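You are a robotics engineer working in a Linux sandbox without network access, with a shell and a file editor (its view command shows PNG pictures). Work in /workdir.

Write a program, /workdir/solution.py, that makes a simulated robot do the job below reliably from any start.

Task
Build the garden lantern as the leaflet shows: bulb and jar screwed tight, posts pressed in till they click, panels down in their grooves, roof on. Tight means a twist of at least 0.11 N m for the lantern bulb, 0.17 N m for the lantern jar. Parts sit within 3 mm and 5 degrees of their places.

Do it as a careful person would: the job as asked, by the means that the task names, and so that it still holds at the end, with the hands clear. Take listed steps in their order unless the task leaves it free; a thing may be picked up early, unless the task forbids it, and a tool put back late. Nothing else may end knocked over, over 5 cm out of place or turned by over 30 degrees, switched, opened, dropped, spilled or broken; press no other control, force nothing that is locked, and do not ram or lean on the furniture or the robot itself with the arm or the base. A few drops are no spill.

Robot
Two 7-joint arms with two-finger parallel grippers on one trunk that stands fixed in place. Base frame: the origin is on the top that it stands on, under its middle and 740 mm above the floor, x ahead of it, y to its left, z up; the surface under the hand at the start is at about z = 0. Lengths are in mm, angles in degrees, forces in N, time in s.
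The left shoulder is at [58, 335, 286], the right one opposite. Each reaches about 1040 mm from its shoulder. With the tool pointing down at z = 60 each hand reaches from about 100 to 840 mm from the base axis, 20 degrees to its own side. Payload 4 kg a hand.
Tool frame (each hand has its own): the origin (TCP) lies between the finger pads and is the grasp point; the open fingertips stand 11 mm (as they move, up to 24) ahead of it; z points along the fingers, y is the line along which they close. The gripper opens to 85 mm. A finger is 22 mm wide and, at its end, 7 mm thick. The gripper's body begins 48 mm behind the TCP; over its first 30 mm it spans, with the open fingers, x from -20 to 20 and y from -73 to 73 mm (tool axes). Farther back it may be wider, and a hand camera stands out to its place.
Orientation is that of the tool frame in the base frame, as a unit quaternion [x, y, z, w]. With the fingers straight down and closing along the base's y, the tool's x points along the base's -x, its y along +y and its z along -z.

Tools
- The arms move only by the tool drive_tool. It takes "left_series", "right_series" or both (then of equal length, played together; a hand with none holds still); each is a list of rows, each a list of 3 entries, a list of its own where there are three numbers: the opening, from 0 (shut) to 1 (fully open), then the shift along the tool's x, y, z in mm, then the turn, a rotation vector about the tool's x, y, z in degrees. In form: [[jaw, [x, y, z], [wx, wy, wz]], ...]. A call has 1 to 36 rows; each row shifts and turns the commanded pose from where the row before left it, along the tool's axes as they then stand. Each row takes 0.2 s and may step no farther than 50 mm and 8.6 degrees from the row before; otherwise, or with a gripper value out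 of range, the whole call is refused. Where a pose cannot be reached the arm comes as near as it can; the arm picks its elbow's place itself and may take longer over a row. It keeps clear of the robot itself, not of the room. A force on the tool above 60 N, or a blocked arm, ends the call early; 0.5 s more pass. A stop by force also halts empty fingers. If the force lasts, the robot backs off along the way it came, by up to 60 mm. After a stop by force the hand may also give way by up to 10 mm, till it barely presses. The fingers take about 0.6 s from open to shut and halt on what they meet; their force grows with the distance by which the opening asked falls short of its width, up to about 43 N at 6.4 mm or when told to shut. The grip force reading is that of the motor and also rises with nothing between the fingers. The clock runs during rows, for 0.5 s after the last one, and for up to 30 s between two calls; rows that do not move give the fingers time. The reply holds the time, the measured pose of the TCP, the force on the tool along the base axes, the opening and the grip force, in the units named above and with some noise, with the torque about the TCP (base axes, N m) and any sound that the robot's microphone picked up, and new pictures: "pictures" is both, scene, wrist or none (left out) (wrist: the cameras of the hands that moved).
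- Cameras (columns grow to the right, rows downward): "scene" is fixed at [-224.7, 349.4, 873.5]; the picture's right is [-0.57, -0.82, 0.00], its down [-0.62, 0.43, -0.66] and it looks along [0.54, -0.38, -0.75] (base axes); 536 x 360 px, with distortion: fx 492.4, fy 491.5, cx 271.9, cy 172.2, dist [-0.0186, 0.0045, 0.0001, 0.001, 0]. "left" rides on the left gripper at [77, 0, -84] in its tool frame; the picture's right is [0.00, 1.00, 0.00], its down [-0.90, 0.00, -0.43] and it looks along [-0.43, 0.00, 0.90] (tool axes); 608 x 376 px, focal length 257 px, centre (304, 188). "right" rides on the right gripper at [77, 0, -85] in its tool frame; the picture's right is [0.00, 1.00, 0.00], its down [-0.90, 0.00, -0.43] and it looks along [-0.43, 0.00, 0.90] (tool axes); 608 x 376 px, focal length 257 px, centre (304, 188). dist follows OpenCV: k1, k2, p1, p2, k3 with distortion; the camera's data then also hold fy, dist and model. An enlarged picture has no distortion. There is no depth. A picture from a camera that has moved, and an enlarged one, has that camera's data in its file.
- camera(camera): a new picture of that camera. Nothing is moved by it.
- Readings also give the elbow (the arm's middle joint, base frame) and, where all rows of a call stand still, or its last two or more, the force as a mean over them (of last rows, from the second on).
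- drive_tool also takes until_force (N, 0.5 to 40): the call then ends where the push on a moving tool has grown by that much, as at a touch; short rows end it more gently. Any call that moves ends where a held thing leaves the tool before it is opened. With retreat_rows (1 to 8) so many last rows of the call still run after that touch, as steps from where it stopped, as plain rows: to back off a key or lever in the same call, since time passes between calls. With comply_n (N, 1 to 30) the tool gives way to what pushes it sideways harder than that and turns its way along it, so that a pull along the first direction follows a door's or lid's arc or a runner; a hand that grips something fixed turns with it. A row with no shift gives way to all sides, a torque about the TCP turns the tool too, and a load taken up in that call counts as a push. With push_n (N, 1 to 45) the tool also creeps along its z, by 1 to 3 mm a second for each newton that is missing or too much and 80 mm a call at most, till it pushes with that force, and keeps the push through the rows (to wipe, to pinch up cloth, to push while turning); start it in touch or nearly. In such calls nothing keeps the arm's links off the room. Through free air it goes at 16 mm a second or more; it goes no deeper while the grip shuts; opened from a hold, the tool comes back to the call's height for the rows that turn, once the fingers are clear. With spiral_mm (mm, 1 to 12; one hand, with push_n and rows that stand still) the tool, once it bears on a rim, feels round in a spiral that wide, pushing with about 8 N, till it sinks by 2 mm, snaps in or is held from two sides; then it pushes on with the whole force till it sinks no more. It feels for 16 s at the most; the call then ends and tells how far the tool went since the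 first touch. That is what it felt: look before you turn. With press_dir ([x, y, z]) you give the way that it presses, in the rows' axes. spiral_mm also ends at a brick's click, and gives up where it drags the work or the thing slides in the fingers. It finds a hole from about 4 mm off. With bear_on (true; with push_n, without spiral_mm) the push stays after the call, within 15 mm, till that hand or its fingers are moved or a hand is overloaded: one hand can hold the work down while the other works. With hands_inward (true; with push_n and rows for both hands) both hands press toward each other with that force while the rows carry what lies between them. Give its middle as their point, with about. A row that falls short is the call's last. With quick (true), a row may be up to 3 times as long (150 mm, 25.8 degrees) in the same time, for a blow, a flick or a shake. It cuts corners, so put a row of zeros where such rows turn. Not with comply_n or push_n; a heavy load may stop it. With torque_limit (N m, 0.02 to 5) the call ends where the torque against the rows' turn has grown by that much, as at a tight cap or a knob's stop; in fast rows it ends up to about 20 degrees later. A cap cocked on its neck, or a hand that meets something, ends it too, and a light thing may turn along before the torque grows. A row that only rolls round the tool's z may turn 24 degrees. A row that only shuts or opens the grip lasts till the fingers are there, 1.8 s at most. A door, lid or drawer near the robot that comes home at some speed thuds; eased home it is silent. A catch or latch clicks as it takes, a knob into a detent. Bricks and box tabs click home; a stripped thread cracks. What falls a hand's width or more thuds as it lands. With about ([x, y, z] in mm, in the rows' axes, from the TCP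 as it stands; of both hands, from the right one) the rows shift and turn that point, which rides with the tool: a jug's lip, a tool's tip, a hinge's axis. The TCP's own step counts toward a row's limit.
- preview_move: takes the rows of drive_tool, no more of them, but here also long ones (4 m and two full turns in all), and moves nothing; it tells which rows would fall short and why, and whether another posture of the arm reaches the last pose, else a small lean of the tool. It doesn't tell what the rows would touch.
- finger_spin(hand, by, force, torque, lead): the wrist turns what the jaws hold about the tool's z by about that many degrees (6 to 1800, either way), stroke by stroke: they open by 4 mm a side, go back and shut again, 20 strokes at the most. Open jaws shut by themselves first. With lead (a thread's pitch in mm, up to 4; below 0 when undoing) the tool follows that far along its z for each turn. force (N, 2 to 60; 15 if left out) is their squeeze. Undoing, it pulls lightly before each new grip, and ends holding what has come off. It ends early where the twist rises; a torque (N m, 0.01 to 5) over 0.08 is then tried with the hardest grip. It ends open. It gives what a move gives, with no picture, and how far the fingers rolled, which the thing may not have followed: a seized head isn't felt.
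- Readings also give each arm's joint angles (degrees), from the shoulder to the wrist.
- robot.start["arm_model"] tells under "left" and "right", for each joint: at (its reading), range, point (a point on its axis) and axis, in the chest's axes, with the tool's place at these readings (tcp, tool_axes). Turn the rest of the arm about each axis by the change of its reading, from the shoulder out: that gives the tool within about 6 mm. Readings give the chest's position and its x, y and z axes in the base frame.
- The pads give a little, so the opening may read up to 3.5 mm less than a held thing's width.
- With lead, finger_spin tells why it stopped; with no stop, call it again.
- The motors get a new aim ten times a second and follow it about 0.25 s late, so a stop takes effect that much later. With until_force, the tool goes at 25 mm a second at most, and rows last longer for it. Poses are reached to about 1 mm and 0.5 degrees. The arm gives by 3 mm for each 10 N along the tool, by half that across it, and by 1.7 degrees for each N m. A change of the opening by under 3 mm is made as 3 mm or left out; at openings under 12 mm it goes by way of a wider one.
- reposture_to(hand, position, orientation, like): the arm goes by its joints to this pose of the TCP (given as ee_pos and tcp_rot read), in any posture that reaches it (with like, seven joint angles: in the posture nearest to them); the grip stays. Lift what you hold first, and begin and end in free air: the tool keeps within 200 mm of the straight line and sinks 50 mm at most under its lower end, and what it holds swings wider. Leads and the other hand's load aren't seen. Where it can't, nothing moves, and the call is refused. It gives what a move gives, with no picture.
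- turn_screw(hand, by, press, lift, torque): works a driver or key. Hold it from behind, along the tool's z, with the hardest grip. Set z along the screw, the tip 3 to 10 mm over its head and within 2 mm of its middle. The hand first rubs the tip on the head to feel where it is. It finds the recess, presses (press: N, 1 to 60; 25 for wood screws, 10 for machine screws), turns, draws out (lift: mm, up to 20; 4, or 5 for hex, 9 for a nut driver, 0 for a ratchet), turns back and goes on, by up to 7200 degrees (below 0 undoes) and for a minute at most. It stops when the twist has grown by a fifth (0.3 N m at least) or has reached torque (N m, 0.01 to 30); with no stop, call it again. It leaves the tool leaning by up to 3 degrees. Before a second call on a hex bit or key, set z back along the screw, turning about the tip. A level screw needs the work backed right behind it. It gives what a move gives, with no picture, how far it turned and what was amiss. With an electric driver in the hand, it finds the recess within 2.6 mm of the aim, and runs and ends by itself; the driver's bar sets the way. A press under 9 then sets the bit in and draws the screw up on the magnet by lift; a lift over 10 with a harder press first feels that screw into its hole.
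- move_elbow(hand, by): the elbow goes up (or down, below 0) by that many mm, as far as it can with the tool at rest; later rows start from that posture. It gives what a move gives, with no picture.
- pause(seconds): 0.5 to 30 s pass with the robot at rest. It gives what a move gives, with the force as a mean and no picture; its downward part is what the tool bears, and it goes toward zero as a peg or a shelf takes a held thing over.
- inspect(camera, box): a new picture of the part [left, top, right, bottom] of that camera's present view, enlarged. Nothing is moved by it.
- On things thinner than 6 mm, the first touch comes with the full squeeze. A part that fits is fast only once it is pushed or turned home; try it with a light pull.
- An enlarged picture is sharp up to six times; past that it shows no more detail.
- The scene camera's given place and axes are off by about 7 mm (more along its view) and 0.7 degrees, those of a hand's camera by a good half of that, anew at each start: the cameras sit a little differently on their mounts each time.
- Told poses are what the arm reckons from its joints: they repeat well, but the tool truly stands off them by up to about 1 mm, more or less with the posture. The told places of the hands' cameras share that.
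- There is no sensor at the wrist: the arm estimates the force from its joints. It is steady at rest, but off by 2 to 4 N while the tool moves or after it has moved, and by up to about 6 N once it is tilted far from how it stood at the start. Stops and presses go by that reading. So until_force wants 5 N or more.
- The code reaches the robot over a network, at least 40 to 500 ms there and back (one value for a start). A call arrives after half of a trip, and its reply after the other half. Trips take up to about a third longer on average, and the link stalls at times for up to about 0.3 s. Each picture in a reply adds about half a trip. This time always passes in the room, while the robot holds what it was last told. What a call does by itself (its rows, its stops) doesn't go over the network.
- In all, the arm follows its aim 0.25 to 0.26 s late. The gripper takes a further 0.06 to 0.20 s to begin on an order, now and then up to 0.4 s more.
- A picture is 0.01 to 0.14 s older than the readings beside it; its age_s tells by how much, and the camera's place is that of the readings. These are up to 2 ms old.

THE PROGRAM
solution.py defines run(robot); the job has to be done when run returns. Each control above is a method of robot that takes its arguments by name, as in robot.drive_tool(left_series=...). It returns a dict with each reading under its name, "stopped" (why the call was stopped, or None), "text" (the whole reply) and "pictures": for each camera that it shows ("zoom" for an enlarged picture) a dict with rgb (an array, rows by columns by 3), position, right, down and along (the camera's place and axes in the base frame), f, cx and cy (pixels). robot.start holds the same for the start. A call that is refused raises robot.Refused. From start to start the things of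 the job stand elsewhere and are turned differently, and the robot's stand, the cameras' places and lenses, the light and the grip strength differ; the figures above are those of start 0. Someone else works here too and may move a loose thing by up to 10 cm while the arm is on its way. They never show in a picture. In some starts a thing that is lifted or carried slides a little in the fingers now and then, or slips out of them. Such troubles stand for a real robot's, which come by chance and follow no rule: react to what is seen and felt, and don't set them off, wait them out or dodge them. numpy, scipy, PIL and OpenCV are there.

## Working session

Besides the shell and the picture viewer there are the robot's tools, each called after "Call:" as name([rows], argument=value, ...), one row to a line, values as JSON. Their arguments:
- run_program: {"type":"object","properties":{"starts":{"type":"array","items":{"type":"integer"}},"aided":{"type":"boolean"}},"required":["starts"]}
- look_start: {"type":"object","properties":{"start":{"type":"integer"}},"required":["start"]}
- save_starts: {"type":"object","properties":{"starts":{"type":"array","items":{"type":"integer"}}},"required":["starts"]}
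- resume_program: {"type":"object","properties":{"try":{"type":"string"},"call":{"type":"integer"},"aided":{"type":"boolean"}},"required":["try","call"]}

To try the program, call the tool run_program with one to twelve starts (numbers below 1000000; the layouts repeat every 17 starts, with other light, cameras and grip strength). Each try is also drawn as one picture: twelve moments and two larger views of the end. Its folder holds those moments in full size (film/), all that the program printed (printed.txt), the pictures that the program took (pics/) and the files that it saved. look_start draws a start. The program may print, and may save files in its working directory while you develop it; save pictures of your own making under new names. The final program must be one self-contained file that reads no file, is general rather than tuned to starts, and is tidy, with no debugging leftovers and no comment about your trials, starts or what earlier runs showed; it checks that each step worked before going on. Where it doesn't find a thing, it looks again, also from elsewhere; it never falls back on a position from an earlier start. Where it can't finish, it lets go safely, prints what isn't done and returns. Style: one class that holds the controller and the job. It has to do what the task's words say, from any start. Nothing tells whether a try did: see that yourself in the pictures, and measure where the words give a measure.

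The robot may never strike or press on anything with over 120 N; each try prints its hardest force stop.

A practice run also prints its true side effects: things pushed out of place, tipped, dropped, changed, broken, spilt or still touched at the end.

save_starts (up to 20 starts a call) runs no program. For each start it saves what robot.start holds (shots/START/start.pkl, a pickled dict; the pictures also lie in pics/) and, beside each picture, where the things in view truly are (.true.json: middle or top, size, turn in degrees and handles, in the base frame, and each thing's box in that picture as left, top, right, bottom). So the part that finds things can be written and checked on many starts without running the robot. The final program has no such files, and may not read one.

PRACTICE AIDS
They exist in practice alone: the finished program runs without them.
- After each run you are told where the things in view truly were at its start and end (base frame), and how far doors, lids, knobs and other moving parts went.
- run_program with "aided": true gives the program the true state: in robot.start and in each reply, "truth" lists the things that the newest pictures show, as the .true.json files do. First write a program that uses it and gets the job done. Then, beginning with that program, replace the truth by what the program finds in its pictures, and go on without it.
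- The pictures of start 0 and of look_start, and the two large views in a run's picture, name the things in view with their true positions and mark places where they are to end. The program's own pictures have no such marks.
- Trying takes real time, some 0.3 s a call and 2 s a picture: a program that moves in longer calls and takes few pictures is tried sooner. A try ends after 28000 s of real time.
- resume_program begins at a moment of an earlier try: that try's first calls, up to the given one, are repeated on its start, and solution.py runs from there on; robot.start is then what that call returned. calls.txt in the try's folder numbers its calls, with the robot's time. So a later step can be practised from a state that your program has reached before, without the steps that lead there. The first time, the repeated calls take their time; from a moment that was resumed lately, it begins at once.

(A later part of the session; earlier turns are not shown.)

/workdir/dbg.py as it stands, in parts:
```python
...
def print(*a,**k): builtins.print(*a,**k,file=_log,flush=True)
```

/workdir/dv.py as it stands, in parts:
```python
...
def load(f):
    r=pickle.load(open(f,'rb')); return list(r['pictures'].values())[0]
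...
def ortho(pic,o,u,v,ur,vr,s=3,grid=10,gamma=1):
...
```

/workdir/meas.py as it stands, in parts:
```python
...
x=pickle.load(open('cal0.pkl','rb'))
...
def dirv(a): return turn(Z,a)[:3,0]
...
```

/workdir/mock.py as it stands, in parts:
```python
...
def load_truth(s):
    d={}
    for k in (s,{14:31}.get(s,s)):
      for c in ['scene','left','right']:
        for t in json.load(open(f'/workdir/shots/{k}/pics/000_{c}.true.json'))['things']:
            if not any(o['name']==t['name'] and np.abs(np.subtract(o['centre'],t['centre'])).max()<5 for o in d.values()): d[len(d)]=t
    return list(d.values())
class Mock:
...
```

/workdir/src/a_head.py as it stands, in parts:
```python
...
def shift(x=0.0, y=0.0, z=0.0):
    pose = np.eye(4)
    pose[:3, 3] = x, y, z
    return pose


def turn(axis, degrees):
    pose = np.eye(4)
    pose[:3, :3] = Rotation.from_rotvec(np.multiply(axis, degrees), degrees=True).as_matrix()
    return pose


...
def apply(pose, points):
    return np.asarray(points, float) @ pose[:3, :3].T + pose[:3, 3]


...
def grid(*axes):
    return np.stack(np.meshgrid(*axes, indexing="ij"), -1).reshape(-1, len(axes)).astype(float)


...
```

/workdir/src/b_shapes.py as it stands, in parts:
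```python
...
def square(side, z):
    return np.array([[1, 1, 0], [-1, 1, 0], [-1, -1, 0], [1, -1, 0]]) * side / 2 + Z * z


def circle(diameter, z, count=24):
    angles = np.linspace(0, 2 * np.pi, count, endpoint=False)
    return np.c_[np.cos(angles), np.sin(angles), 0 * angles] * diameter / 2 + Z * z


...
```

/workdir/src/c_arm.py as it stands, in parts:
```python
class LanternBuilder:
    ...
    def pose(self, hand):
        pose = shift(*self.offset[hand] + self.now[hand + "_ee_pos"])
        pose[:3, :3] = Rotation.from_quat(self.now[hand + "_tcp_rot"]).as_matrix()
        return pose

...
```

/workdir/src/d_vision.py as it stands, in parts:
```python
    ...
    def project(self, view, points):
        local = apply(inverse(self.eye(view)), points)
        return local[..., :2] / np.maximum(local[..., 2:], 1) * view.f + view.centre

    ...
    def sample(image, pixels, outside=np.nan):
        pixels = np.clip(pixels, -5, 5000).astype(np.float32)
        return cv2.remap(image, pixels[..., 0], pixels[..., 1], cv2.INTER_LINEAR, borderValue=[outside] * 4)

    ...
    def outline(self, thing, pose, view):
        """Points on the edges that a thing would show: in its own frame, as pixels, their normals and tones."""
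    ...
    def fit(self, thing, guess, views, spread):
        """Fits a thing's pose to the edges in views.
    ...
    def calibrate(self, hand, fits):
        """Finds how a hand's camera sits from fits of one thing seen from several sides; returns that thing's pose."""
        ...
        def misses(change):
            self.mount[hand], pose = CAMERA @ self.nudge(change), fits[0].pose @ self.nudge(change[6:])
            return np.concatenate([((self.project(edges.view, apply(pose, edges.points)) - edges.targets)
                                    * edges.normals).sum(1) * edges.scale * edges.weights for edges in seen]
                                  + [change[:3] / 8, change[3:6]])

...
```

Call:
run_program(starts=[1,4,6,7,10,12,13,14], aided=true)

```text
start 1: the program ran to its end; ended at 92 s after 47 calls; force stops 0; side effects: none; picture: runs/008_start1/film.png
truly, at the start (base frame, mm): lantern plinth middle [388.0, -64.0, 40.0], turned 99.0 degrees; pierced panel middle [248.0, 255.0, 65.0], turned -87.0 degrees; pierced panel middle [308.0, 258.0, 65.0], turned -87.0 degrees; pierced panel middle [368.0, 261.0, 65.0], turned -87.0 degrees; pierced panel middle [428.0, 265.0, 65.0], turned -87.0 degrees; lantern roof middle [368.0, -330.0, 45.0], turned 7.0 degrees; lantern bulb middle [298.0, 105.0, 25.0], turned -38.0 degrees; lantern jar middle [319.0, 45.0, 26.0], turned 39.0 degrees; grooved post middle [242.0, -218.0, 77.0], turned -96.0 degrees; grooved post middle [236.0, -272.0, 77.0], turned -96.0 degrees; grooved post middle [230.0, -325.0, 77.0], turned -96.0 degrees; grooved post middle [224.0, -379.0, 77.0], turned -96.0 degrees; lantern leaflet middle [613.0, -74.0, 133.0], turned -89.0 degrees; post board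 middle [328.0, -309.0, 14.0], turned -96.0 degrees; panel board middle [340.0, 215.0, 16.0], turned -87.0 degrees
truly, at the end (base frame, mm): lantern plinth middle [388.0, -64.0, 40.0], turned 99.0 degrees; pierced panel middle [248.0, 255.0, 65.0], turned -87.0 degrees; pierced panel middle [308.0, 258.0, 65.0], turned -87.0 degrees; pierced panel middle [368.0, 261.0, 65.0], turned -87.0 degrees; pierced panel middle [428.0, 265.0, 65.0], turned -87.0 degrees; lantern roof middle [368.0, -330.0, 45.0], turned 7.0 degrees; lantern bulb middle [298.0, 105.0, 25.0], turned -38.0 degrees; lantern jar middle [319.0, 45.0, 26.0], turned 39.0 degrees; grooved post middle [242.0, -218.0, 77.0], turned -96.0 degrees; grooved post middle [236.0, -272.0, 77.0], turned -96.0 degrees; grooved post middle [230.0, -325.0, 77.0], turned -96.0 degrees; grooved post middle [224.0, -379.0, 77.0], turned -96.0 degrees; panel board middle [340.0, 215.0, 16.0], turned -87.0 degrees; lantern leaflet middle [613.0, -74.0, 133.0], turned -89.0 degrees

start 4: the program ran to its end; ended at 112 s after 59 calls; force stops 0; side effects: none; picture: runs/008_start4/film.png
truly, at the start (base frame, mm): lantern plinth middle [298.0, 92.0, 40.0], turned -120.0 degrees; pierced panel middle [228.0, 373.0, 65.0], turned -83.0 degrees; pierced panel middle [287.0, 381.0, 65.0], turned -83.0 degrees; pierced panel middle [347.0, 389.0, 65.0], turned -83.0 degrees; pierced panel middle [406.0, 397.0, 65.0], turned -83.0 degrees; lantern roof middle [375.0, -140.0, 45.0], turned 48.0 degrees; lantern bulb middle [474.0, 226.0, 15.0], turned -38.0 degrees; lantern jar middle [371.0, 276.0, 57.0], turned -83.0 degrees; grooved post middle [239.0, -126.0, 77.0], turned -94.0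 degrees; grooved post middle [236.0, -180.0, 77.0], turned -94.0 degrees; grooved post middle [232.0, -234.0, 77.0], turned -94.0 degrees; grooved post middle [229.0, -288.0, 77.0], turned -94.0 degrees; lantern leaflet middle [608.0, 51.0, 133.0], turned -88.0 degrees; post board middle [329.0, -213.0, 14.0], turned -94.0 degrees; panel board middle [323.0, 340.0, 16.0], turned -83.0 degrees
truly, at the end (base frame, mm): lantern plinth middle [298.0, 92.0, 40.0], turned -120.0 degrees; pierced panel middle [228.0, 373.0, 65.0], turned -83.0 degrees; pierced panel middle [287.0, 381.0, 65.0], turned -83.0 degrees; pierced panel middle [347.0, 389.0, 65.0], turned -83.0 degrees; pierced panel middle [406.0, 397.0, 65.0], turned -83.0 degrees; lantern roof middle [375.0, -140.0, 45.0], turned 48.0 degrees; lantern bulb middle [474.0, 226.0, 15.0], turned -38.0 degrees; lantern jar middle [371.0, 276.0, 57.0], turned -83.0 degrees; grooved post middle [239.0, -126.0, 77.0], turned -94.0 degrees; grooved post middle [236.0, -180.0, 77.0], turned -94.0 degrees; grooved post middle [232.0, -234.0, 77.0], turned -94.0 degrees; grooved post middle [229.0, -288.0, 77.0], turned -94.0 degrees; panel board middle [323.0, 340.0, 16.0], turned -83.0 degrees

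start 6: the program ran to its end; ended at 117 s after 58 calls; force stops 0; side effects: none; picture: runs/008_start6/film.png
truly, at the start (base frame, mm): lantern plinth middle [292.0, 51.0, 40.0], turned -46.0 degrees; pierced panel middle [248.0, 375.0, 65.0], turned -88.0 degrees; pierced panel middle [308.0, 378.0, 65.0], turned -88.0 degrees; pierced panel middle [368.0, 380.0, 65.0], turned -88.0 degrees; pierced panel middle [428.0, 383.0, 65.0], turned -88.0 degrees; lantern roof middle [357.0, -303.0, 44.0], turned 68.0 degrees; lantern bulb middle [284.0, 289.0, 25.0], turned -118.0 degrees; lantern jar middle [409.0, 258.0, 35.0], turned -161.0 degrees; grooved post middle [208.0, -113.0, 77.0], turned -86.0 degrees; grooved post middle [212.0, -167.0, 77.0], turned -86.0 degrees; grooved post middle [215.0, -221.0, 77.0], turned -86.0 degrees; grooved post middle [219.0, -275.0, 77.0], turned -86.0 degrees; lantern leaflet middle [603.0, 29.0, 133.0], turned -91.0 degrees; panel board middle [340.0, 334.0, 16.0], turned -88.0 degrees; post board middle [308.0, -188.0, 14.0], turned -86.0 degrees
truly, at the end (base frame, mm): lantern plinth middle [292.0, 51.0, 40.0], turned -46.0 degrees; pierced panel middle [248.0, 375.0, 65.0], turned -88.0 degrees; pierced panel middle [308.0, 378.0, 65.0], turned -88.0 degrees; pierced panel middle [368.0, 380.0, 65.0], turned -88.0 degrees; pierced panel middle [428.0, 383.0, 65.0], turned -88.0 degrees; lantern roof middle [357.0, -303.0, 44.0], turned 68.0 degrees; lantern bulb middle [284.0, 289.0, 25.0], turned -118.0 degrees; lantern jar middle [409.0, 258.0, 35.0], turned -161.0 degrees; grooved post middle [208.0, -113.0, 77.0], turned -86.0 degrees; grooved post middle [212.0, -167.0, 77.0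], turned -86.0 degrees; grooved post middle [215.0, -221.0, 77.0], turned -86.0 degrees; grooved post middle [219.0, -275.0, 77.0], turned -86.0 degrees; panel board middle [340.0, 334.0, 16.0], turned -88.0 degrees; lantern leaflet middle [603.0, 29.0, 133.0], turned -91.0 degrees

start 7: the program ran to its end; ended at 102 s after 56 calls; force stops 0; side effects: none; picture: runs/008_start7/film.png
truly, at the start (base frame, mm): lantern plinth middle [270.0, -40.0, 40.0], turned 32.0 degrees; pierced panel middle [242.0, 248.0, 65.0], turned -92.0 degrees; pierced panel middle [302.0, 245.0, 65.0], turned -92.0 degrees; pierced panel middle [362.0, 243.0, 65.0], turned -92.0 degrees; pierced panel middle [422.0, 240.0, 65.0], turned -92.0 degrees; lantern roof middle [364.0, -378.0, 45.0], turned -25.0 degrees; lantern bulb middle [299.0, 349.0, 14.0], turned 104.0 degrees; lantern jar middle [202.0, 126.0, 35.0], turned 1.0 degrees; grooved post middle [208.0, -240.0, 77.0], turned -77.0 degrees; grooved post middle [221.0, -292.0, 77.0], turned -77.0 degrees; grooved post middle [234.0, -345.0, 77.0], turned -77.0 degrees; grooved post middle [246.0, -397.0, 77.0], turned -77.0 degrees; lantern leaflet middle [606.0, -40.0, 133.0], turned -89.0 degrees; panel board middle [330.0, 199.0, 16.0], turned -92.0 degrees; post board middle [320.0, -297.0, 14.0], turned -77.0 degrees
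truly, at the end (base frame, mm): lantern plinth middle [270.0, -40.0, 40.0], turned 32.0 degrees; pierced panel middle [242.0, 248.0, 65.0], turned -92.0 degrees; pierced panel middle [302.0, 245.0, 65.0], turned -92.0 degrees; pierced panel middle [362.0, 243.0, 65.0], turned -92.0 degrees; pierced panel middle [422.0, 240.0, 65.0], turned -92.0 degrees; lantern roof middle [364.0, -378.0, 45.0], turned -25.0 degrees; lantern bulb middle [299.0, 349.0, 14.0], turned 104.0 degrees; lantern jar middle [202.0, 126.0, 35.0], turned 1.0 degrees; grooved post middle [208.0, -240.0, 77.0], turned -77.0 degrees; grooved post middle [221.0, -292.0, 77.0], turned -77.0 degrees; grooved post middle [234.0, -345.0, 77.0], turned -77.0 degrees; grooved post middle [246.0, -397.0, 77.0], turned -77.0 degrees; panel board middle [330.0, 199.0, 16.0], turned -92.0 degrees

start 10: the program ran to its end; ended at 76 s after 46 calls; force stops 0; side effects: none; picture: runs/008_start10/film.png
truly, at the start (base frame, mm): lantern plinth middle [273.0, -12.0, 40.0], turned -104.0 degrees; pierced panel middle [235.0, 260.0, 65.0], turned -90.0 degrees; pierced panel middle [295.0, 259.0, 65.0], turned -90.0 degrees; pierced panel middle [355.0, 259.0, 65.0], turned -90.0 degrees; pierced panel middle [415.0, 259.0, 65.0], turned -90.0 degrees; lantern roof middle [371.0, -233.0, 45.0], turned -131.0 degrees; lantern bulb middle [205.0, 143.0, 25.0], turned 99.0 degrees; lantern jar middle [607.0, 213.0, 26.0], turned 174.0 degrees; grooved post middle [241.0, -219.0, 77.0], turned -90.0 degrees; grooved post middle [242.0, -273.0, 77.0], turned -90.0 degrees; grooved post middle [242.0, -327.0, 77.0], turned -90.0 degrees; grooved post middle [242.0, -381.0, 77.0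], turned -90.0 degrees; lantern leaflet middle [604.0, -45.0, 133.0], turned -87.0 degrees; panel board middle [325.0, 214.0, 16.0], turned -90.0 degrees; post board middle [337.0, -300.0, 14.0], turned -90.0 degrees
truly, at the end (base frame, mm): lantern plinth middle [273.0, -12.0, 40.0], turned -104.0 degrees; pierced panel middle [235.0, 260.0, 65.0], turned -90.0 degrees; pierced panel middle [295.0, 259.0, 65.0], turned -90.0 degrees; pierced panel middle [355.0, 259.0, 65.0], turned -90.0 degrees; pierced panel middle [415.0, 259.0, 65.0], turned -90.0 degrees; lantern roof middle [371.0, -233.0, 45.0], turned -131.0 degrees; lantern bulb middle [205.0, 143.0, 25.0], turned 99.0 degrees; lantern jar middle [607.0, 213.0, 26.0], turned 174.0 degrees; grooved post middle [241.0, -219.0, 77.0], turned -90.0 degrees; grooved post middle [242.0, -273.0, 77.0], turned -90.0 degrees; grooved post middle [242.0, -327.0, 77.0], turned -90.0 degrees; grooved post middle [242.0, -381.0, 77.0], turned -90.0 degrees; lantern leaflet middle [604.0, -45.0, 133.0], turned -87.0 degrees; panel board middle [325.0, 214.0, 16.0], turned -90.0 degrees

start 12: the program ran to its end; ended at 84 s after 48 calls; force stops 0; side effects: none; picture: runs/008_start12/film.png
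truly, at the start (base frame, mm): lantern plinth middle [284.0, -48.0, 40.0], turned -60.0 degrees; pierced panel middle [254.0, 262.0, 65.0], turned -93.0 degrees; pierced panel middle [314.0, 258.0, 65.0], turned -93.0 degrees; pierced panel middle [374.0, 255.0, 65.0], turned -93.0 degrees; pierced panel middle [433.0, 252.0, 65.0], turned -93.0 degrees; lantern roof middle [316.0, -394.0, 45.0], turned 122.0 degrees; lantern bulb middle [100.0, 14.0, 16.0], turned -145.0 degrees; lantern jar middle [451.0, 148.0, 35.0], turned 154.0 degrees; grooved post middle [257.0, -203.0, 77.0], turned -111.0 degrees; grooved post middle [238.0, -253.0, 77.0], turned -111.0 degrees; grooved post middle [218.0, -304.0, 77.0], turned -111.0 degrees; grooved post middle [199.0, -354.0, 77.0], turned -111.0 degrees; lantern leaflet middle [617.0, -37.0, 133.0], turned -89.0 degrees; panel board middle [341.0, 212.0, 16.0], turned -93.0 degrees; post board middle [317.0, -313.0, 14.0], turned -111.0 degrees
truly, at the end (base frame, mm): lantern plinth middle [284.0, -48.0, 40.0], turned -60.0 degrees; pierced panel middle [254.0, 262.0, 65.0], turned -93.0 degrees; pierced panel middle [314.0, 258.0, 65.0], turned -93.0 degrees; pierced panel middle [374.0, 255.0, 65.0], turned -93.0 degrees; pierced panel middle [433.0, 252.0, 65.0], turned -93.0 degrees; lantern roof middle [316.0, -394.0, 45.0], turned 122.0 degrees; lantern bulb middle [100.0, 14.0, 16.0], turned -145.0 degrees; lantern jar middle [451.0, 148.0, 35.0], turned 154.0 degrees; grooved post middle [257.0, -203.0, 77.0], turned -111.0 degrees; grooved post middle [238.0, -253.0, 77.0], turned -111.0 degrees; grooved post middle [218.0, -304.0, 77.0], turned -111.0 degrees; grooved post middle [199.0, -354.0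, 77.0], turned -111.0 degrees; panel board middle [341.0, 212.0, 16.0], turned -93.0 degrees; lantern leaflet middle [617.0, -37.0, 133.0], turned -89.0 degrees; post board middle [317.0, -313.0, 14.0], turned -111.0 degrees

start 13: the program ran to its end; ended at 83 s after 50 calls; force stops 0; side effects: none; picture: runs/008_start13/film.png
truly, at the start (base frame, mm): lantern plinth middle [374.0, -48.0, 40.0], turned 22.0 degrees; pierced panel middle [235.0, 242.0, 65.0], turned -88.0 degrees; pierced panel middle [295.0, 245.0, 65.0], turned -88.0 degrees; pierced panel middle [355.0, 247.0, 65.0], turned -88.0 degrees; pierced panel middle [415.0, 250.0, 65.0], turned -88.0 degrees; lantern roof middle [342.0, -320.0, 45.0], turned 51.0 degrees; lantern bulb middle [429.0, 160.0, 25.0], turned -91.0 degrees; lantern jar middle [309.0, 152.0, 35.0], turned 54.0 degrees; grooved post middle [226.0, -240.0, 77.0], turned -100.0 degrees; grooved post middle [217.0, -293.0, 77.0], turned -100.0 degrees; grooved post middle [208.0, -346.0, 77.0], turned -100.0 degrees; grooved post middle [199.0, -400.0, 77.0], turned -100.0 degrees; lantern leaflet middle [605.0, 4.0, 133.0], turned -92.0 degrees; post board middle [306.0, -336.0, 14.0], turned -100.0 degrees; panel board middle [327.0, 201.0, 16.0], turned -88.0 degrees
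truly, at the end (base frame, mm): lantern plinth middle [374.0, -48.0, 40.0], turned 22.0 degrees; pierced panel middle [235.0, 242.0, 65.0], turned -88.0 degrees; pierced panel middle [295.0, 245.0, 65.0], turned -88.0 degrees; pierced panel middle [355.0, 247.0, 65.0], turned -88.0 degrees; pierced panel middle [415.0, 250.0, 65.0], turned -88.0 degrees; lantern roof middle [342.0, -320.0, 45.0], turned 51.0 degrees; lantern bulb middle [429.0, 160.0, 25.0], turned -91.0 degrees; lantern jar middle [309.0, 152.0, 35.0], turned 54.0 degrees; grooved post middle [226.0, -240.0, 77.0], turned -100.0 degrees; grooved post middle [217.0, -293.0, 77.0], turned -100.0 degrees; grooved post middle [208.0, -346.0, 77.0], turned -100.0 degrees; grooved post middle [199.0, -400.0, 77.0], turned -100.0 degrees; panel board middle [327.0, 201.0, 16.0], turned -88.0 degrees; post board middle [306.0, -336.0, 14.0], turned -100.0 degrees; lantern leaflet middle [605.0, 4.0, 133.0], turned -92.0 degrees

start 14: the program crashed; ended at 87 s after 51 calls; force stops 0; side effects: none; picture: runs/008_start14/film.png
truly, at the start (base frame, mm): lantern plinth middle [315.0, -82.0, 40.0], turned -93.0 degrees; pierced panel middle [177.0, 190.0, 65.0], turned -85.0 degrees; pierced panel middle [236.0, 195.0, 65.0], turned -85.0 degrees; pierced panel middle [296.0, 201.0, 65.0], turned -85.0 degrees; pierced panel middle [356.0, 206.0, 65.0], turned -85.0 degrees; lantern roof middle [340.0, -264.0, 45.0], turned -85.0 degrees; lantern bulb middle [394.0, 67.0, 24.0], turned 146.0 degrees; grooved post middle [185.0, -254.0, 77.0], turned -96.0 degrees; grooved post middle [179.0, -308.0, 77.0], turned -96.0 degrees; grooved post middle [173.0, -361.0, 77.0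], turned -96.0 degrees; grooved post middle [167.0, -415.0, 77.0], turned -96.0 degrees; lantern leaflet middle [563.0, -57.0, 133.0], turned -90.0 degrees; panel board middle [270.0, 153.0, 16.0], turned -85.0 degrees; post board middle [270.0, -345.0, 14.0], turned -96.0 degrees
truly, at the end (base frame, mm): lantern plinth middle [315.0, -82.0, 40.0], turned -93.0 degrees; pierced panel middle [177.0, 190.0, 65.0], turned -85.0 degrees; pierced panel middle [296.0, 201.0, 65.0], turned -85.0 degrees; pierced panel middle [356.0, 206.0, 65.0], turned -85.0 degrees; lantern roof middle [340.0, -264.0, 45.0], turned -85.0 degrees; lantern bulb middle [394.0, 67.0, 24.0], turned 146.0 degrees; grooved post middle [185.0, -254.0, 77.0], turned -96.0 degrees; grooved post middle [179.0, -308.0, 77.0], turned -96.0 degrees; grooved post middle [173.0, -361.0, 77.0], turned -96.0 degrees; grooved post middle [167.0, -415.0, 77.0], turned -96.0 degrees; panel board middle [270.0, 153.0, 16.0], turned -85.0 degrees; lantern leaflet middle [563.0, -57.0, 133.0], turned -90.0 degrees; post board middle [270.0, -345.0, 14.0], turned -96.0 degrees
Traceback (most recent call last):
  File "solution.py", line 647, in run
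    c=np.array([t for t in tr if n in t['name']][0]['centre'])
               ~~~~~~~~~~~~~~~~~~~~~~~~~~~~~~~~~^^^
IndexError: list index out of range
```

```bash
cd /workdir; head -10 runs/008_start1/log.txt; cat runs/008_*/log.txt | grep "^calib\|^\[" | paste - - | tail -14; cat > pv.py <<'E'
"""pv.py run cols n n n ... : montage of the program's saved views -> v/a.png"""
import sys,pickle,cv2,numpy as np
run,cols=sys.argv[1],int(sys.argv[2]);ims=[]
for a in sys.argv[3:]:
    r=run
    if '/' in a: r,a=a.split('/')
    rot=a.endswith('r');a=a.rstrip('r')
    d=pickle.load(open(f'runs/{r}/v{int(a):03d}.pkl','rb'));im=d['rgb'][...,::-1]
    im=(im[::-1,::-1] if rot else im).copy();cv2.putText(im,f"{r} {a} {d['hand']} t={d['clock']}",(4,14),0,.45,(0,255,255));ims.append(im)
while len(ims)%cols:ims.append(ims[0]*0)
cv2.imwrite('v/a.png',np.vstack([np.hstack(ims[i:i+cols]) for i in range(0,len(ims),cols)]))
E
python pv.py 008_start10 3 1 2 3 4 5 6 008_start13/2 008_start4/1 008_start12/2
```

```text
right 0 [381.3 -66.9  -1.3] z[ 0.3 -0.3 57.3] x99.1 0.94 [ 17.8  18.3 -60.6 113.4  46.5  64.8  69.7] 45.8
right 80 [384.1 -58.   -0.7] z[-0.1 -0.2 57.3] x99.1 0.92 [ 32.3  38.9 -37.5  72.5  30.2  94.7  20.6] 50.2
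right 160 [393.9 -58.8  -0.8] z[-0.3  0.1 57.3] x99.1 0.91 [ 21.   39.9 -21.   65.1   3.8  94.8 -29.6] 54.6
calib right [-0.17 -0.21  6.56 -0.3   1.3  -1.41] 0.121
[388.4 -64.1  -4.8] z[ 0.   0.1 57.3] x101.0 [388.0, -64.0, 40.0] 99.0
left 0 [390.5 -62.3  -3.8] z[-0.  -0.1 57.3] x99.1 0.91 [ 40.9  32.7 -50.3  92.4  51.3  76.9  65.4] 64.1
left 80 [386.7 -61.9  -4.1] z[ 0.2 -0.  57.3] x99.1 0.93 [ 49.8  54.  -31.5  39.9  32.4 109.2  21.7] 68.5
left 160 [386.1 -64.9  -3.8] z[ 0.   0.2 57.3] x99.1 0.93 [ 32.9  53.3 -27.4  40.1   8.6 105.3 -41.8] 72.9
calib left [-0.5   4.92 -7.03  0.09 -0.1  -0.1 ] 0.102
[388.  -64.    4.1] z[ 0.   0.1 57.3] x99.1 [388.0, -64.0, 40.0] 99.0
calib right [-4.55 -0.63 -2.02 -0.05  0.09  0.48] 0.104	[273.1 -11.9   2.8] z[-0.1 -0.1 57.3] x-104.0 [273.0, -12.0, 40.0] -104.0
calib left [ 0.33  0.84  4.28  0.21 -0.09  0.25] 0.132	[273.4 -12.8   1.1] z[-0.  -0.  57.3] x-104.2 [273.0, -12.0, 40.0] -104.0
calib right [-0.85 -4.29  5.7   0.12 -0.14  0.02] 0.16	[283.8 -47.8   0.4] z[ 0.1 -0.1 57.3] x-60.4 [284.0, -48.0, 40.0] -60.0
calib left [-1.58  1.44  1.22  0.05  0.11  0.22] 0.086	[283.3 -48.5  -2.9] z[ 0.1  0.  57.3] x-59.9 [284.0, -48.0, 40.0] -60.0
calib right [-2.42  3.59  1.87 -0.17 -0.03  0.18] 0.099	[374.3 -48.1   4.2] z[-0.  -0.1 57.3] x21.8 [374.0, -48.0, 40.0] 22.0
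calib left [0.15 1.98 4.65 0.06 0.31 0.31] 0.11	[374.7 -48.   -0.6] z[-0.  -0.  57.3] x21.7 [374.0, -48.0, 40.0] 22.0
calib right [ 2.15 -3.99  6.45  0.07 -0.04 -0.08] 0.094	[315.5 -82.4  -6. ] z[ 0.   0.1 57.3] x-93.5 [315.0, -82.0, 40.0] -93.0
calib left [-0.62  2.01 -1.3  -0.12  0.04  0.13] 0.088	[315.2 -82.4   2. ] z[ 0.   0.  57.3] x-93.3 [315.0, -82.0, 40.0] -93.0
calib right [-2.26 -1.47 -4.65  0.02  0.05  0.53] 0.098	[298.2  91.9  -0.6] z[-0.   0.  57.3] x-120.7 [298.0, 92.0, 40.0] -120.0
calib left [-0.96 -4.03 10.52 -0.12 -0.01  0.19] 0.086	[297.8  92.   -3.3] z[ 0.1  0.  57.3] x-120.3 [298.0, 92.0, 40.0] -120.0
calib right [ 0.41  1.49  2.55 -0.29  0.35 -0.17] 0.103	[292.7  50.7   2.6] z[-0.1  0.1 57.3] x-45.9 [292.0, 51.0, 40.0] -46.0
calib left [-1.81 -0.45  0.69  0.17 -0.12  0.05] 0.103	[292.1  51.7   3. ] z[-0.  -0.  57.3] x-46.0 [292.0, 51.0, 40.0] -46.0
calib right [ 1.32  4.83 -2.57  0.    0.26  0.12] 0.081	[270.  -40.3   8.1] z[ 0.   0.  57.3] x31.5 [270.0, -40.0, 40.0] 32.0
calib left [ 2.57  3.   -8.16 -0.12  0.28 -0.34] 0.111	[269.4 -39.9   6.8] z[ 0.1 -0.  57.3] x31.5 [270.0, -40.0, 40.0] 32.0
```

View /workdir/v/a.png

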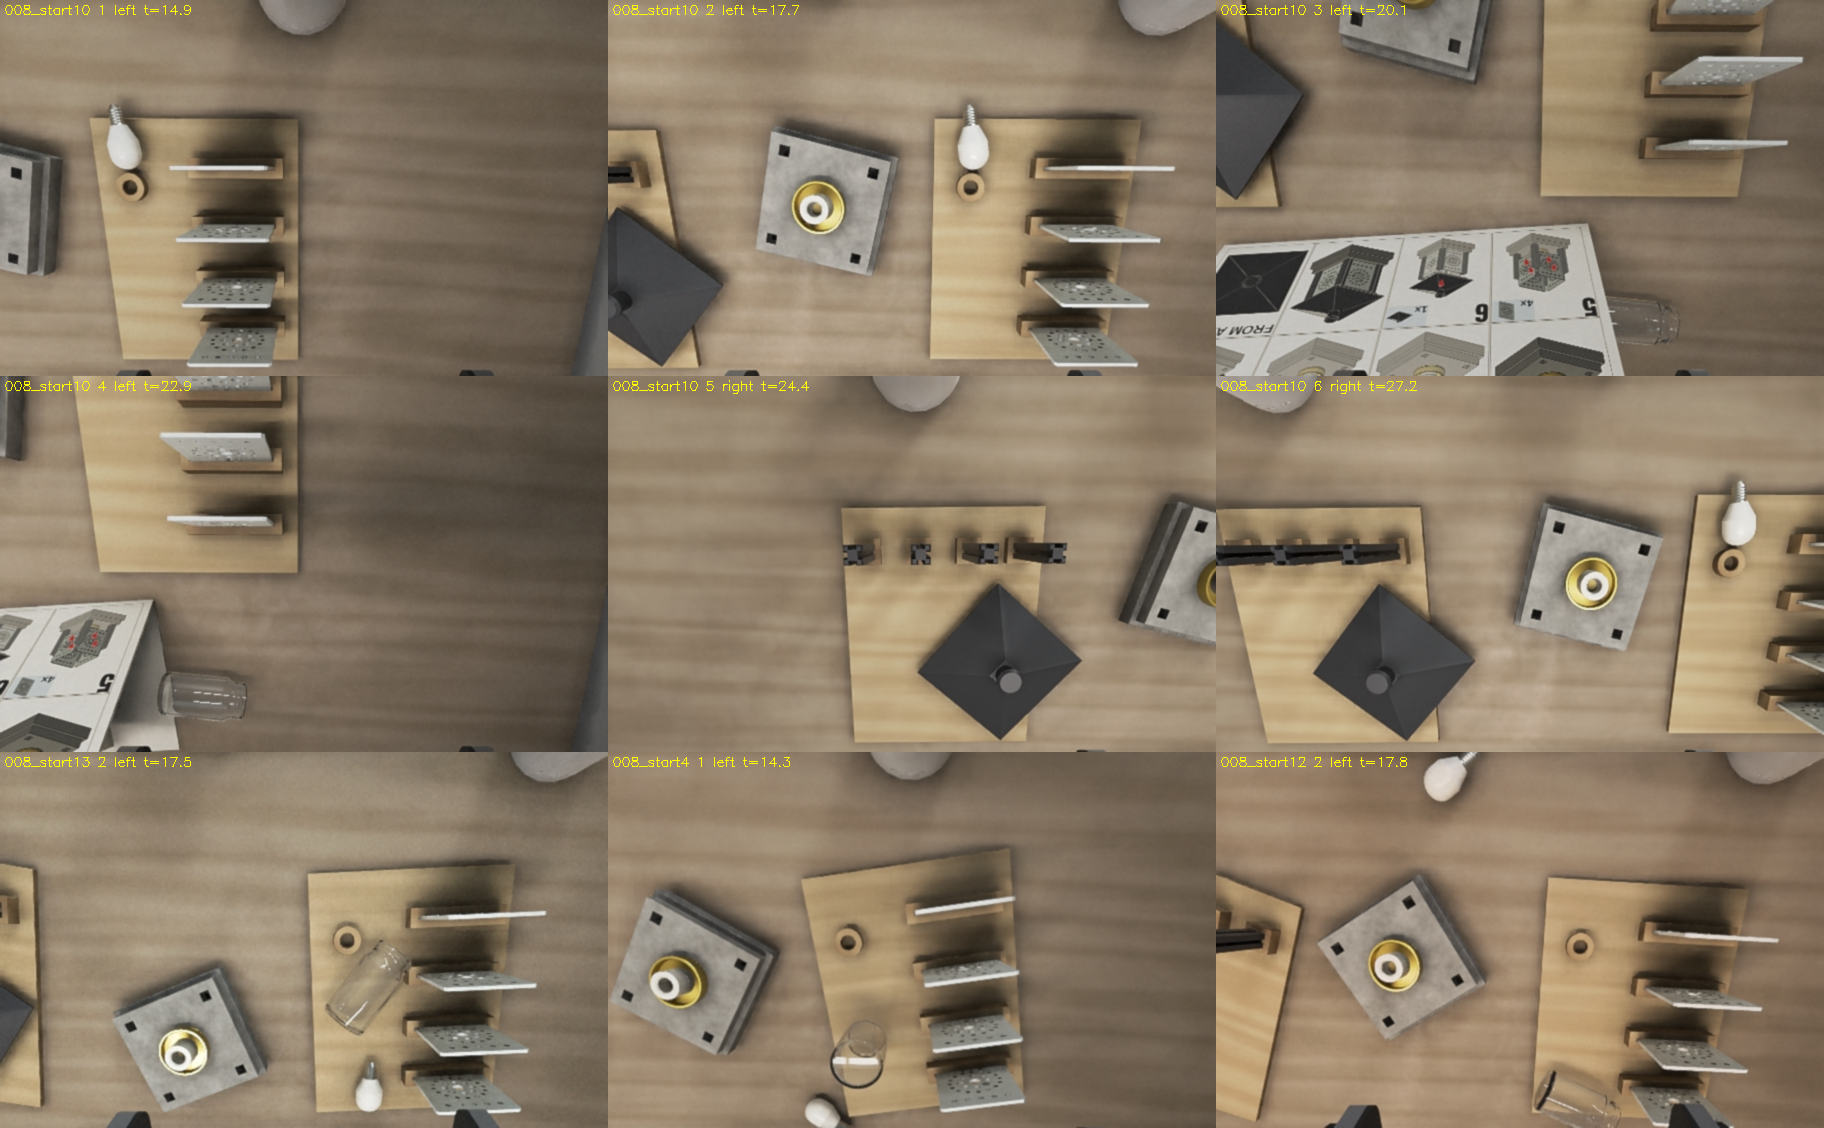

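```bash
cd /workdir; cat > off.py <<'E'
"""Offline helpers: a builder on a mock robot with a run's saved views."""
import pickle,glob,time,numpy as np,cv2,mock
src=''.join(open(f).read() for f in sorted(glob.glob('/workdir/src/[a-y]_*.py')))
open('/tmp/lib.py','w').write(src); exec(compile(src,'/tmp/lib.py','exec'))
np.set_printoptions(suppress=True,precision=2,linewidth=170)
def P(T): return '%s z%s x%s'%(T[:3,3].round(1),(T[:3,2]*57.3).round(1),round(float(np.degrees(np.arctan2(T[1,0],T[0,0]))),1))
def V(run,n):
    d=pickle.load(open(f'/workdir/runs/{run}/v{n:03d}.pkl','rb'));d['rgb']=d['rgb'].astype(np.float32);return Record(**d)
def builder(start=0,view=None):
    b=LanternBuilder(mock.Mock(globals(),start%17))
    if view: b.mount=dict(view.mount);b.offset=dict(view.offset);b.things=[Record(kind=k,pose=p) for k,p in view.things]
    return b
def draw(b,v,things=None,fit=None,gamma=1):
    im=(255*(v.rgb[...,::-1]/255)**gamma).astype(np.uint8).copy()
    for t in (b.things if things is None else things):
        if t.kind in('unseen','wall'):continue
        for p in b.outline(t,t.pose,v)[1]: cv2.circle(im,tuple((p*16).round().astype(int).tolist()),12,(0,0,255),-1,cv2.LINE_AA,4)
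    return im
def show(ims,cols,f='/workdir/v/a.png'):
    ims=[np.dstack([i]*3) if i.ndim==2 else i for i in ims]
    while len(ims)%cols:ims.append(ims[0]*0)
    cv2.imwrite(f,np.vstack([np.hstack(ims[i:i+cols]) for i in range(0,len(ims),cols)]))
E
python - <<'E'
s=open('/workdir/src/d_vision.py').read()
s=s.replace("+ [change[:3] / 8, change[3:6]])","+ [change[:3] / 8, change[3:6] * 2, pose[2:3, 3]])")
open('/workdir/src/d_vision.py','w').write(s)
E
cat > t1.py <<'E'
from off import *
ims=[];cal={}
for s in(1,4,6,7,10,12,13,14):
    run=f'008_start{s}';b=builder(s);tr=mock.load_truth(s)
    t=[t for t in tr if 'plinth' in t['name']][0];pl=Record(kind='plinth',pose=shift(*t['centre'][:2])@turn(Z,t['yaw']))
    for h,ns in(('right',(9,10,11)),('left',(12,13,14))):
        b.calibrate(h,[b.fit(pl,pl.pose,[V(run,n)],[6,6,4,1,1,2]) for n in ns])
    cal[s]=b.mount
    for n in(2,6,4):
        v=V(run,n);r=cv2.GaussianBlur(v.rgb,(0,0),.7);c=(r[...,0]-r[...,2])/(r[...,0]+r[...,2]+10)
        u=b.project(v,apply(pl.pose,square(70,46)))[None]
        if n!=4:print(s,n,'chroma',np.percentile(c,[5,30,50,90]),'plinth',b.sample(c,u),'lum',np.median(r.mean(2)).round())
    # table edges from view 4
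    g=grid(np.arange(300,900,2),np.arange(200,900,2),[0]).reshape(300,350,3);o=np.nan_to_num(b.sample(v.rgb,b.project(v,g)))[...,::-1].astype(np.uint8).copy()
    o[::50]=255;o[:,::50]=255
    lf=[t for t in tr if 'leaflet' in t['name']][0];cv2.putText(o,f"{s} {lf['centre'][:2]}",(4,290),0,.5,(0,255,255));ims.append(o)
pickle.dump(cal,open('cal8.pkl','wb'))
show(ims,4)
E
python t1.py | grep -v calib; python - <<'E'
import os;os.chdir('/workdir')
from meas import *
o=np.array([327,192,0.]);ims=[]
for n,d in(('f17','runs/004_start0/'),):
    pass
for z in(27,31):
  for n in('ov','pan1'):
    p=load(f'runs/002_start0/{n}.pkl');C=shift(*p['position']);C[:3,:3]=np.column_stack([p['right'],p['down'],p['along']]);C=C@shift(*x[:3])@turn(x[3:6],1)
    p.update(position=C[:3,3],right=C[:3,0],down=C[:3,1],along=C[:3,2])
    ims.append(ortho(p,o+Z*z,dirv(85),dirv(-5),(-100,115),(-115,-20),s=4))
cv2.imwrite('v/b.png',np.vstack([np.hstack(ims[:2]),np.hstack(ims[2:])]))
E
```

```text
1 2 chroma [0.09 0.19 0.2  0.25] plinth [[0.1  0.09 0.1  0.09]] lum 135.0
1 6 chroma [0.02 0.15 0.16 0.22] plinth [[0.06 0.06 0.06 0.05]] lum 124.0
4 2 chroma [0.02 0.15 0.16 0.21] plinth [[0.05 0.05 0.04 0.04]] lum 131.0
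4 6 chroma [0.   0.13 0.14 0.2 ] plinth [[0.04 0.04 0.04 0.03]] lum 109.0
6 2 chroma [0.05 0.15 0.16 0.22] plinth [[0.06 0.05 0.05 0.05]] lum 126.0
6 6 chroma [0.02 0.15 0.16 0.21] plinth [[0.06 0.05 0.04 0.04]] lum 108.0
7 2 chroma [0.07 0.18 0.19 0.23] plinth [[0.08 0.07 0.07 0.08]] lum 119.0
7 6 chroma [0.03 0.16 0.17 0.22] plinth [[0.06 0.06 0.06 0.07]] lum 145.0
10 2 chroma [0.01 0.13 0.14 0.19] plinth [[0.03 0.03 0.03 0.03]] lum 135.0
10 6 chroma [0.01 0.14 0.15 0.2 ] plinth [[0.04 0.04 0.04 0.04]] lum 140.0
12 2 chroma [0.07 0.17 0.19 0.24] plinth [[0.09 0.08 0.07 0.07]] lum 127.0
12 6 chroma [0.01 0.13 0.15 0.2 ] plinth [[0.06 0.04 0.03 0.04]] lum 143.0
13 2 chroma [0.03 0.13 0.14 0.18] plinth [[0.03 0.03 0.02 0.03]] lum 132.0
13 6 chroma [-0.    0.13  0.14  0.2 ] plinth [[0.04 0.03 0.03 0.04]] lum 117.0
14 2 chroma [0.02 0.13 0.14 0.19] plinth [[0.04 0.03 0.03 0.03]] lum 121.0
14 6 chroma [0.03 0.16 0.17 0.23] plinth [[0.07 0.07 0.06 0.06]] lum 118.0
```

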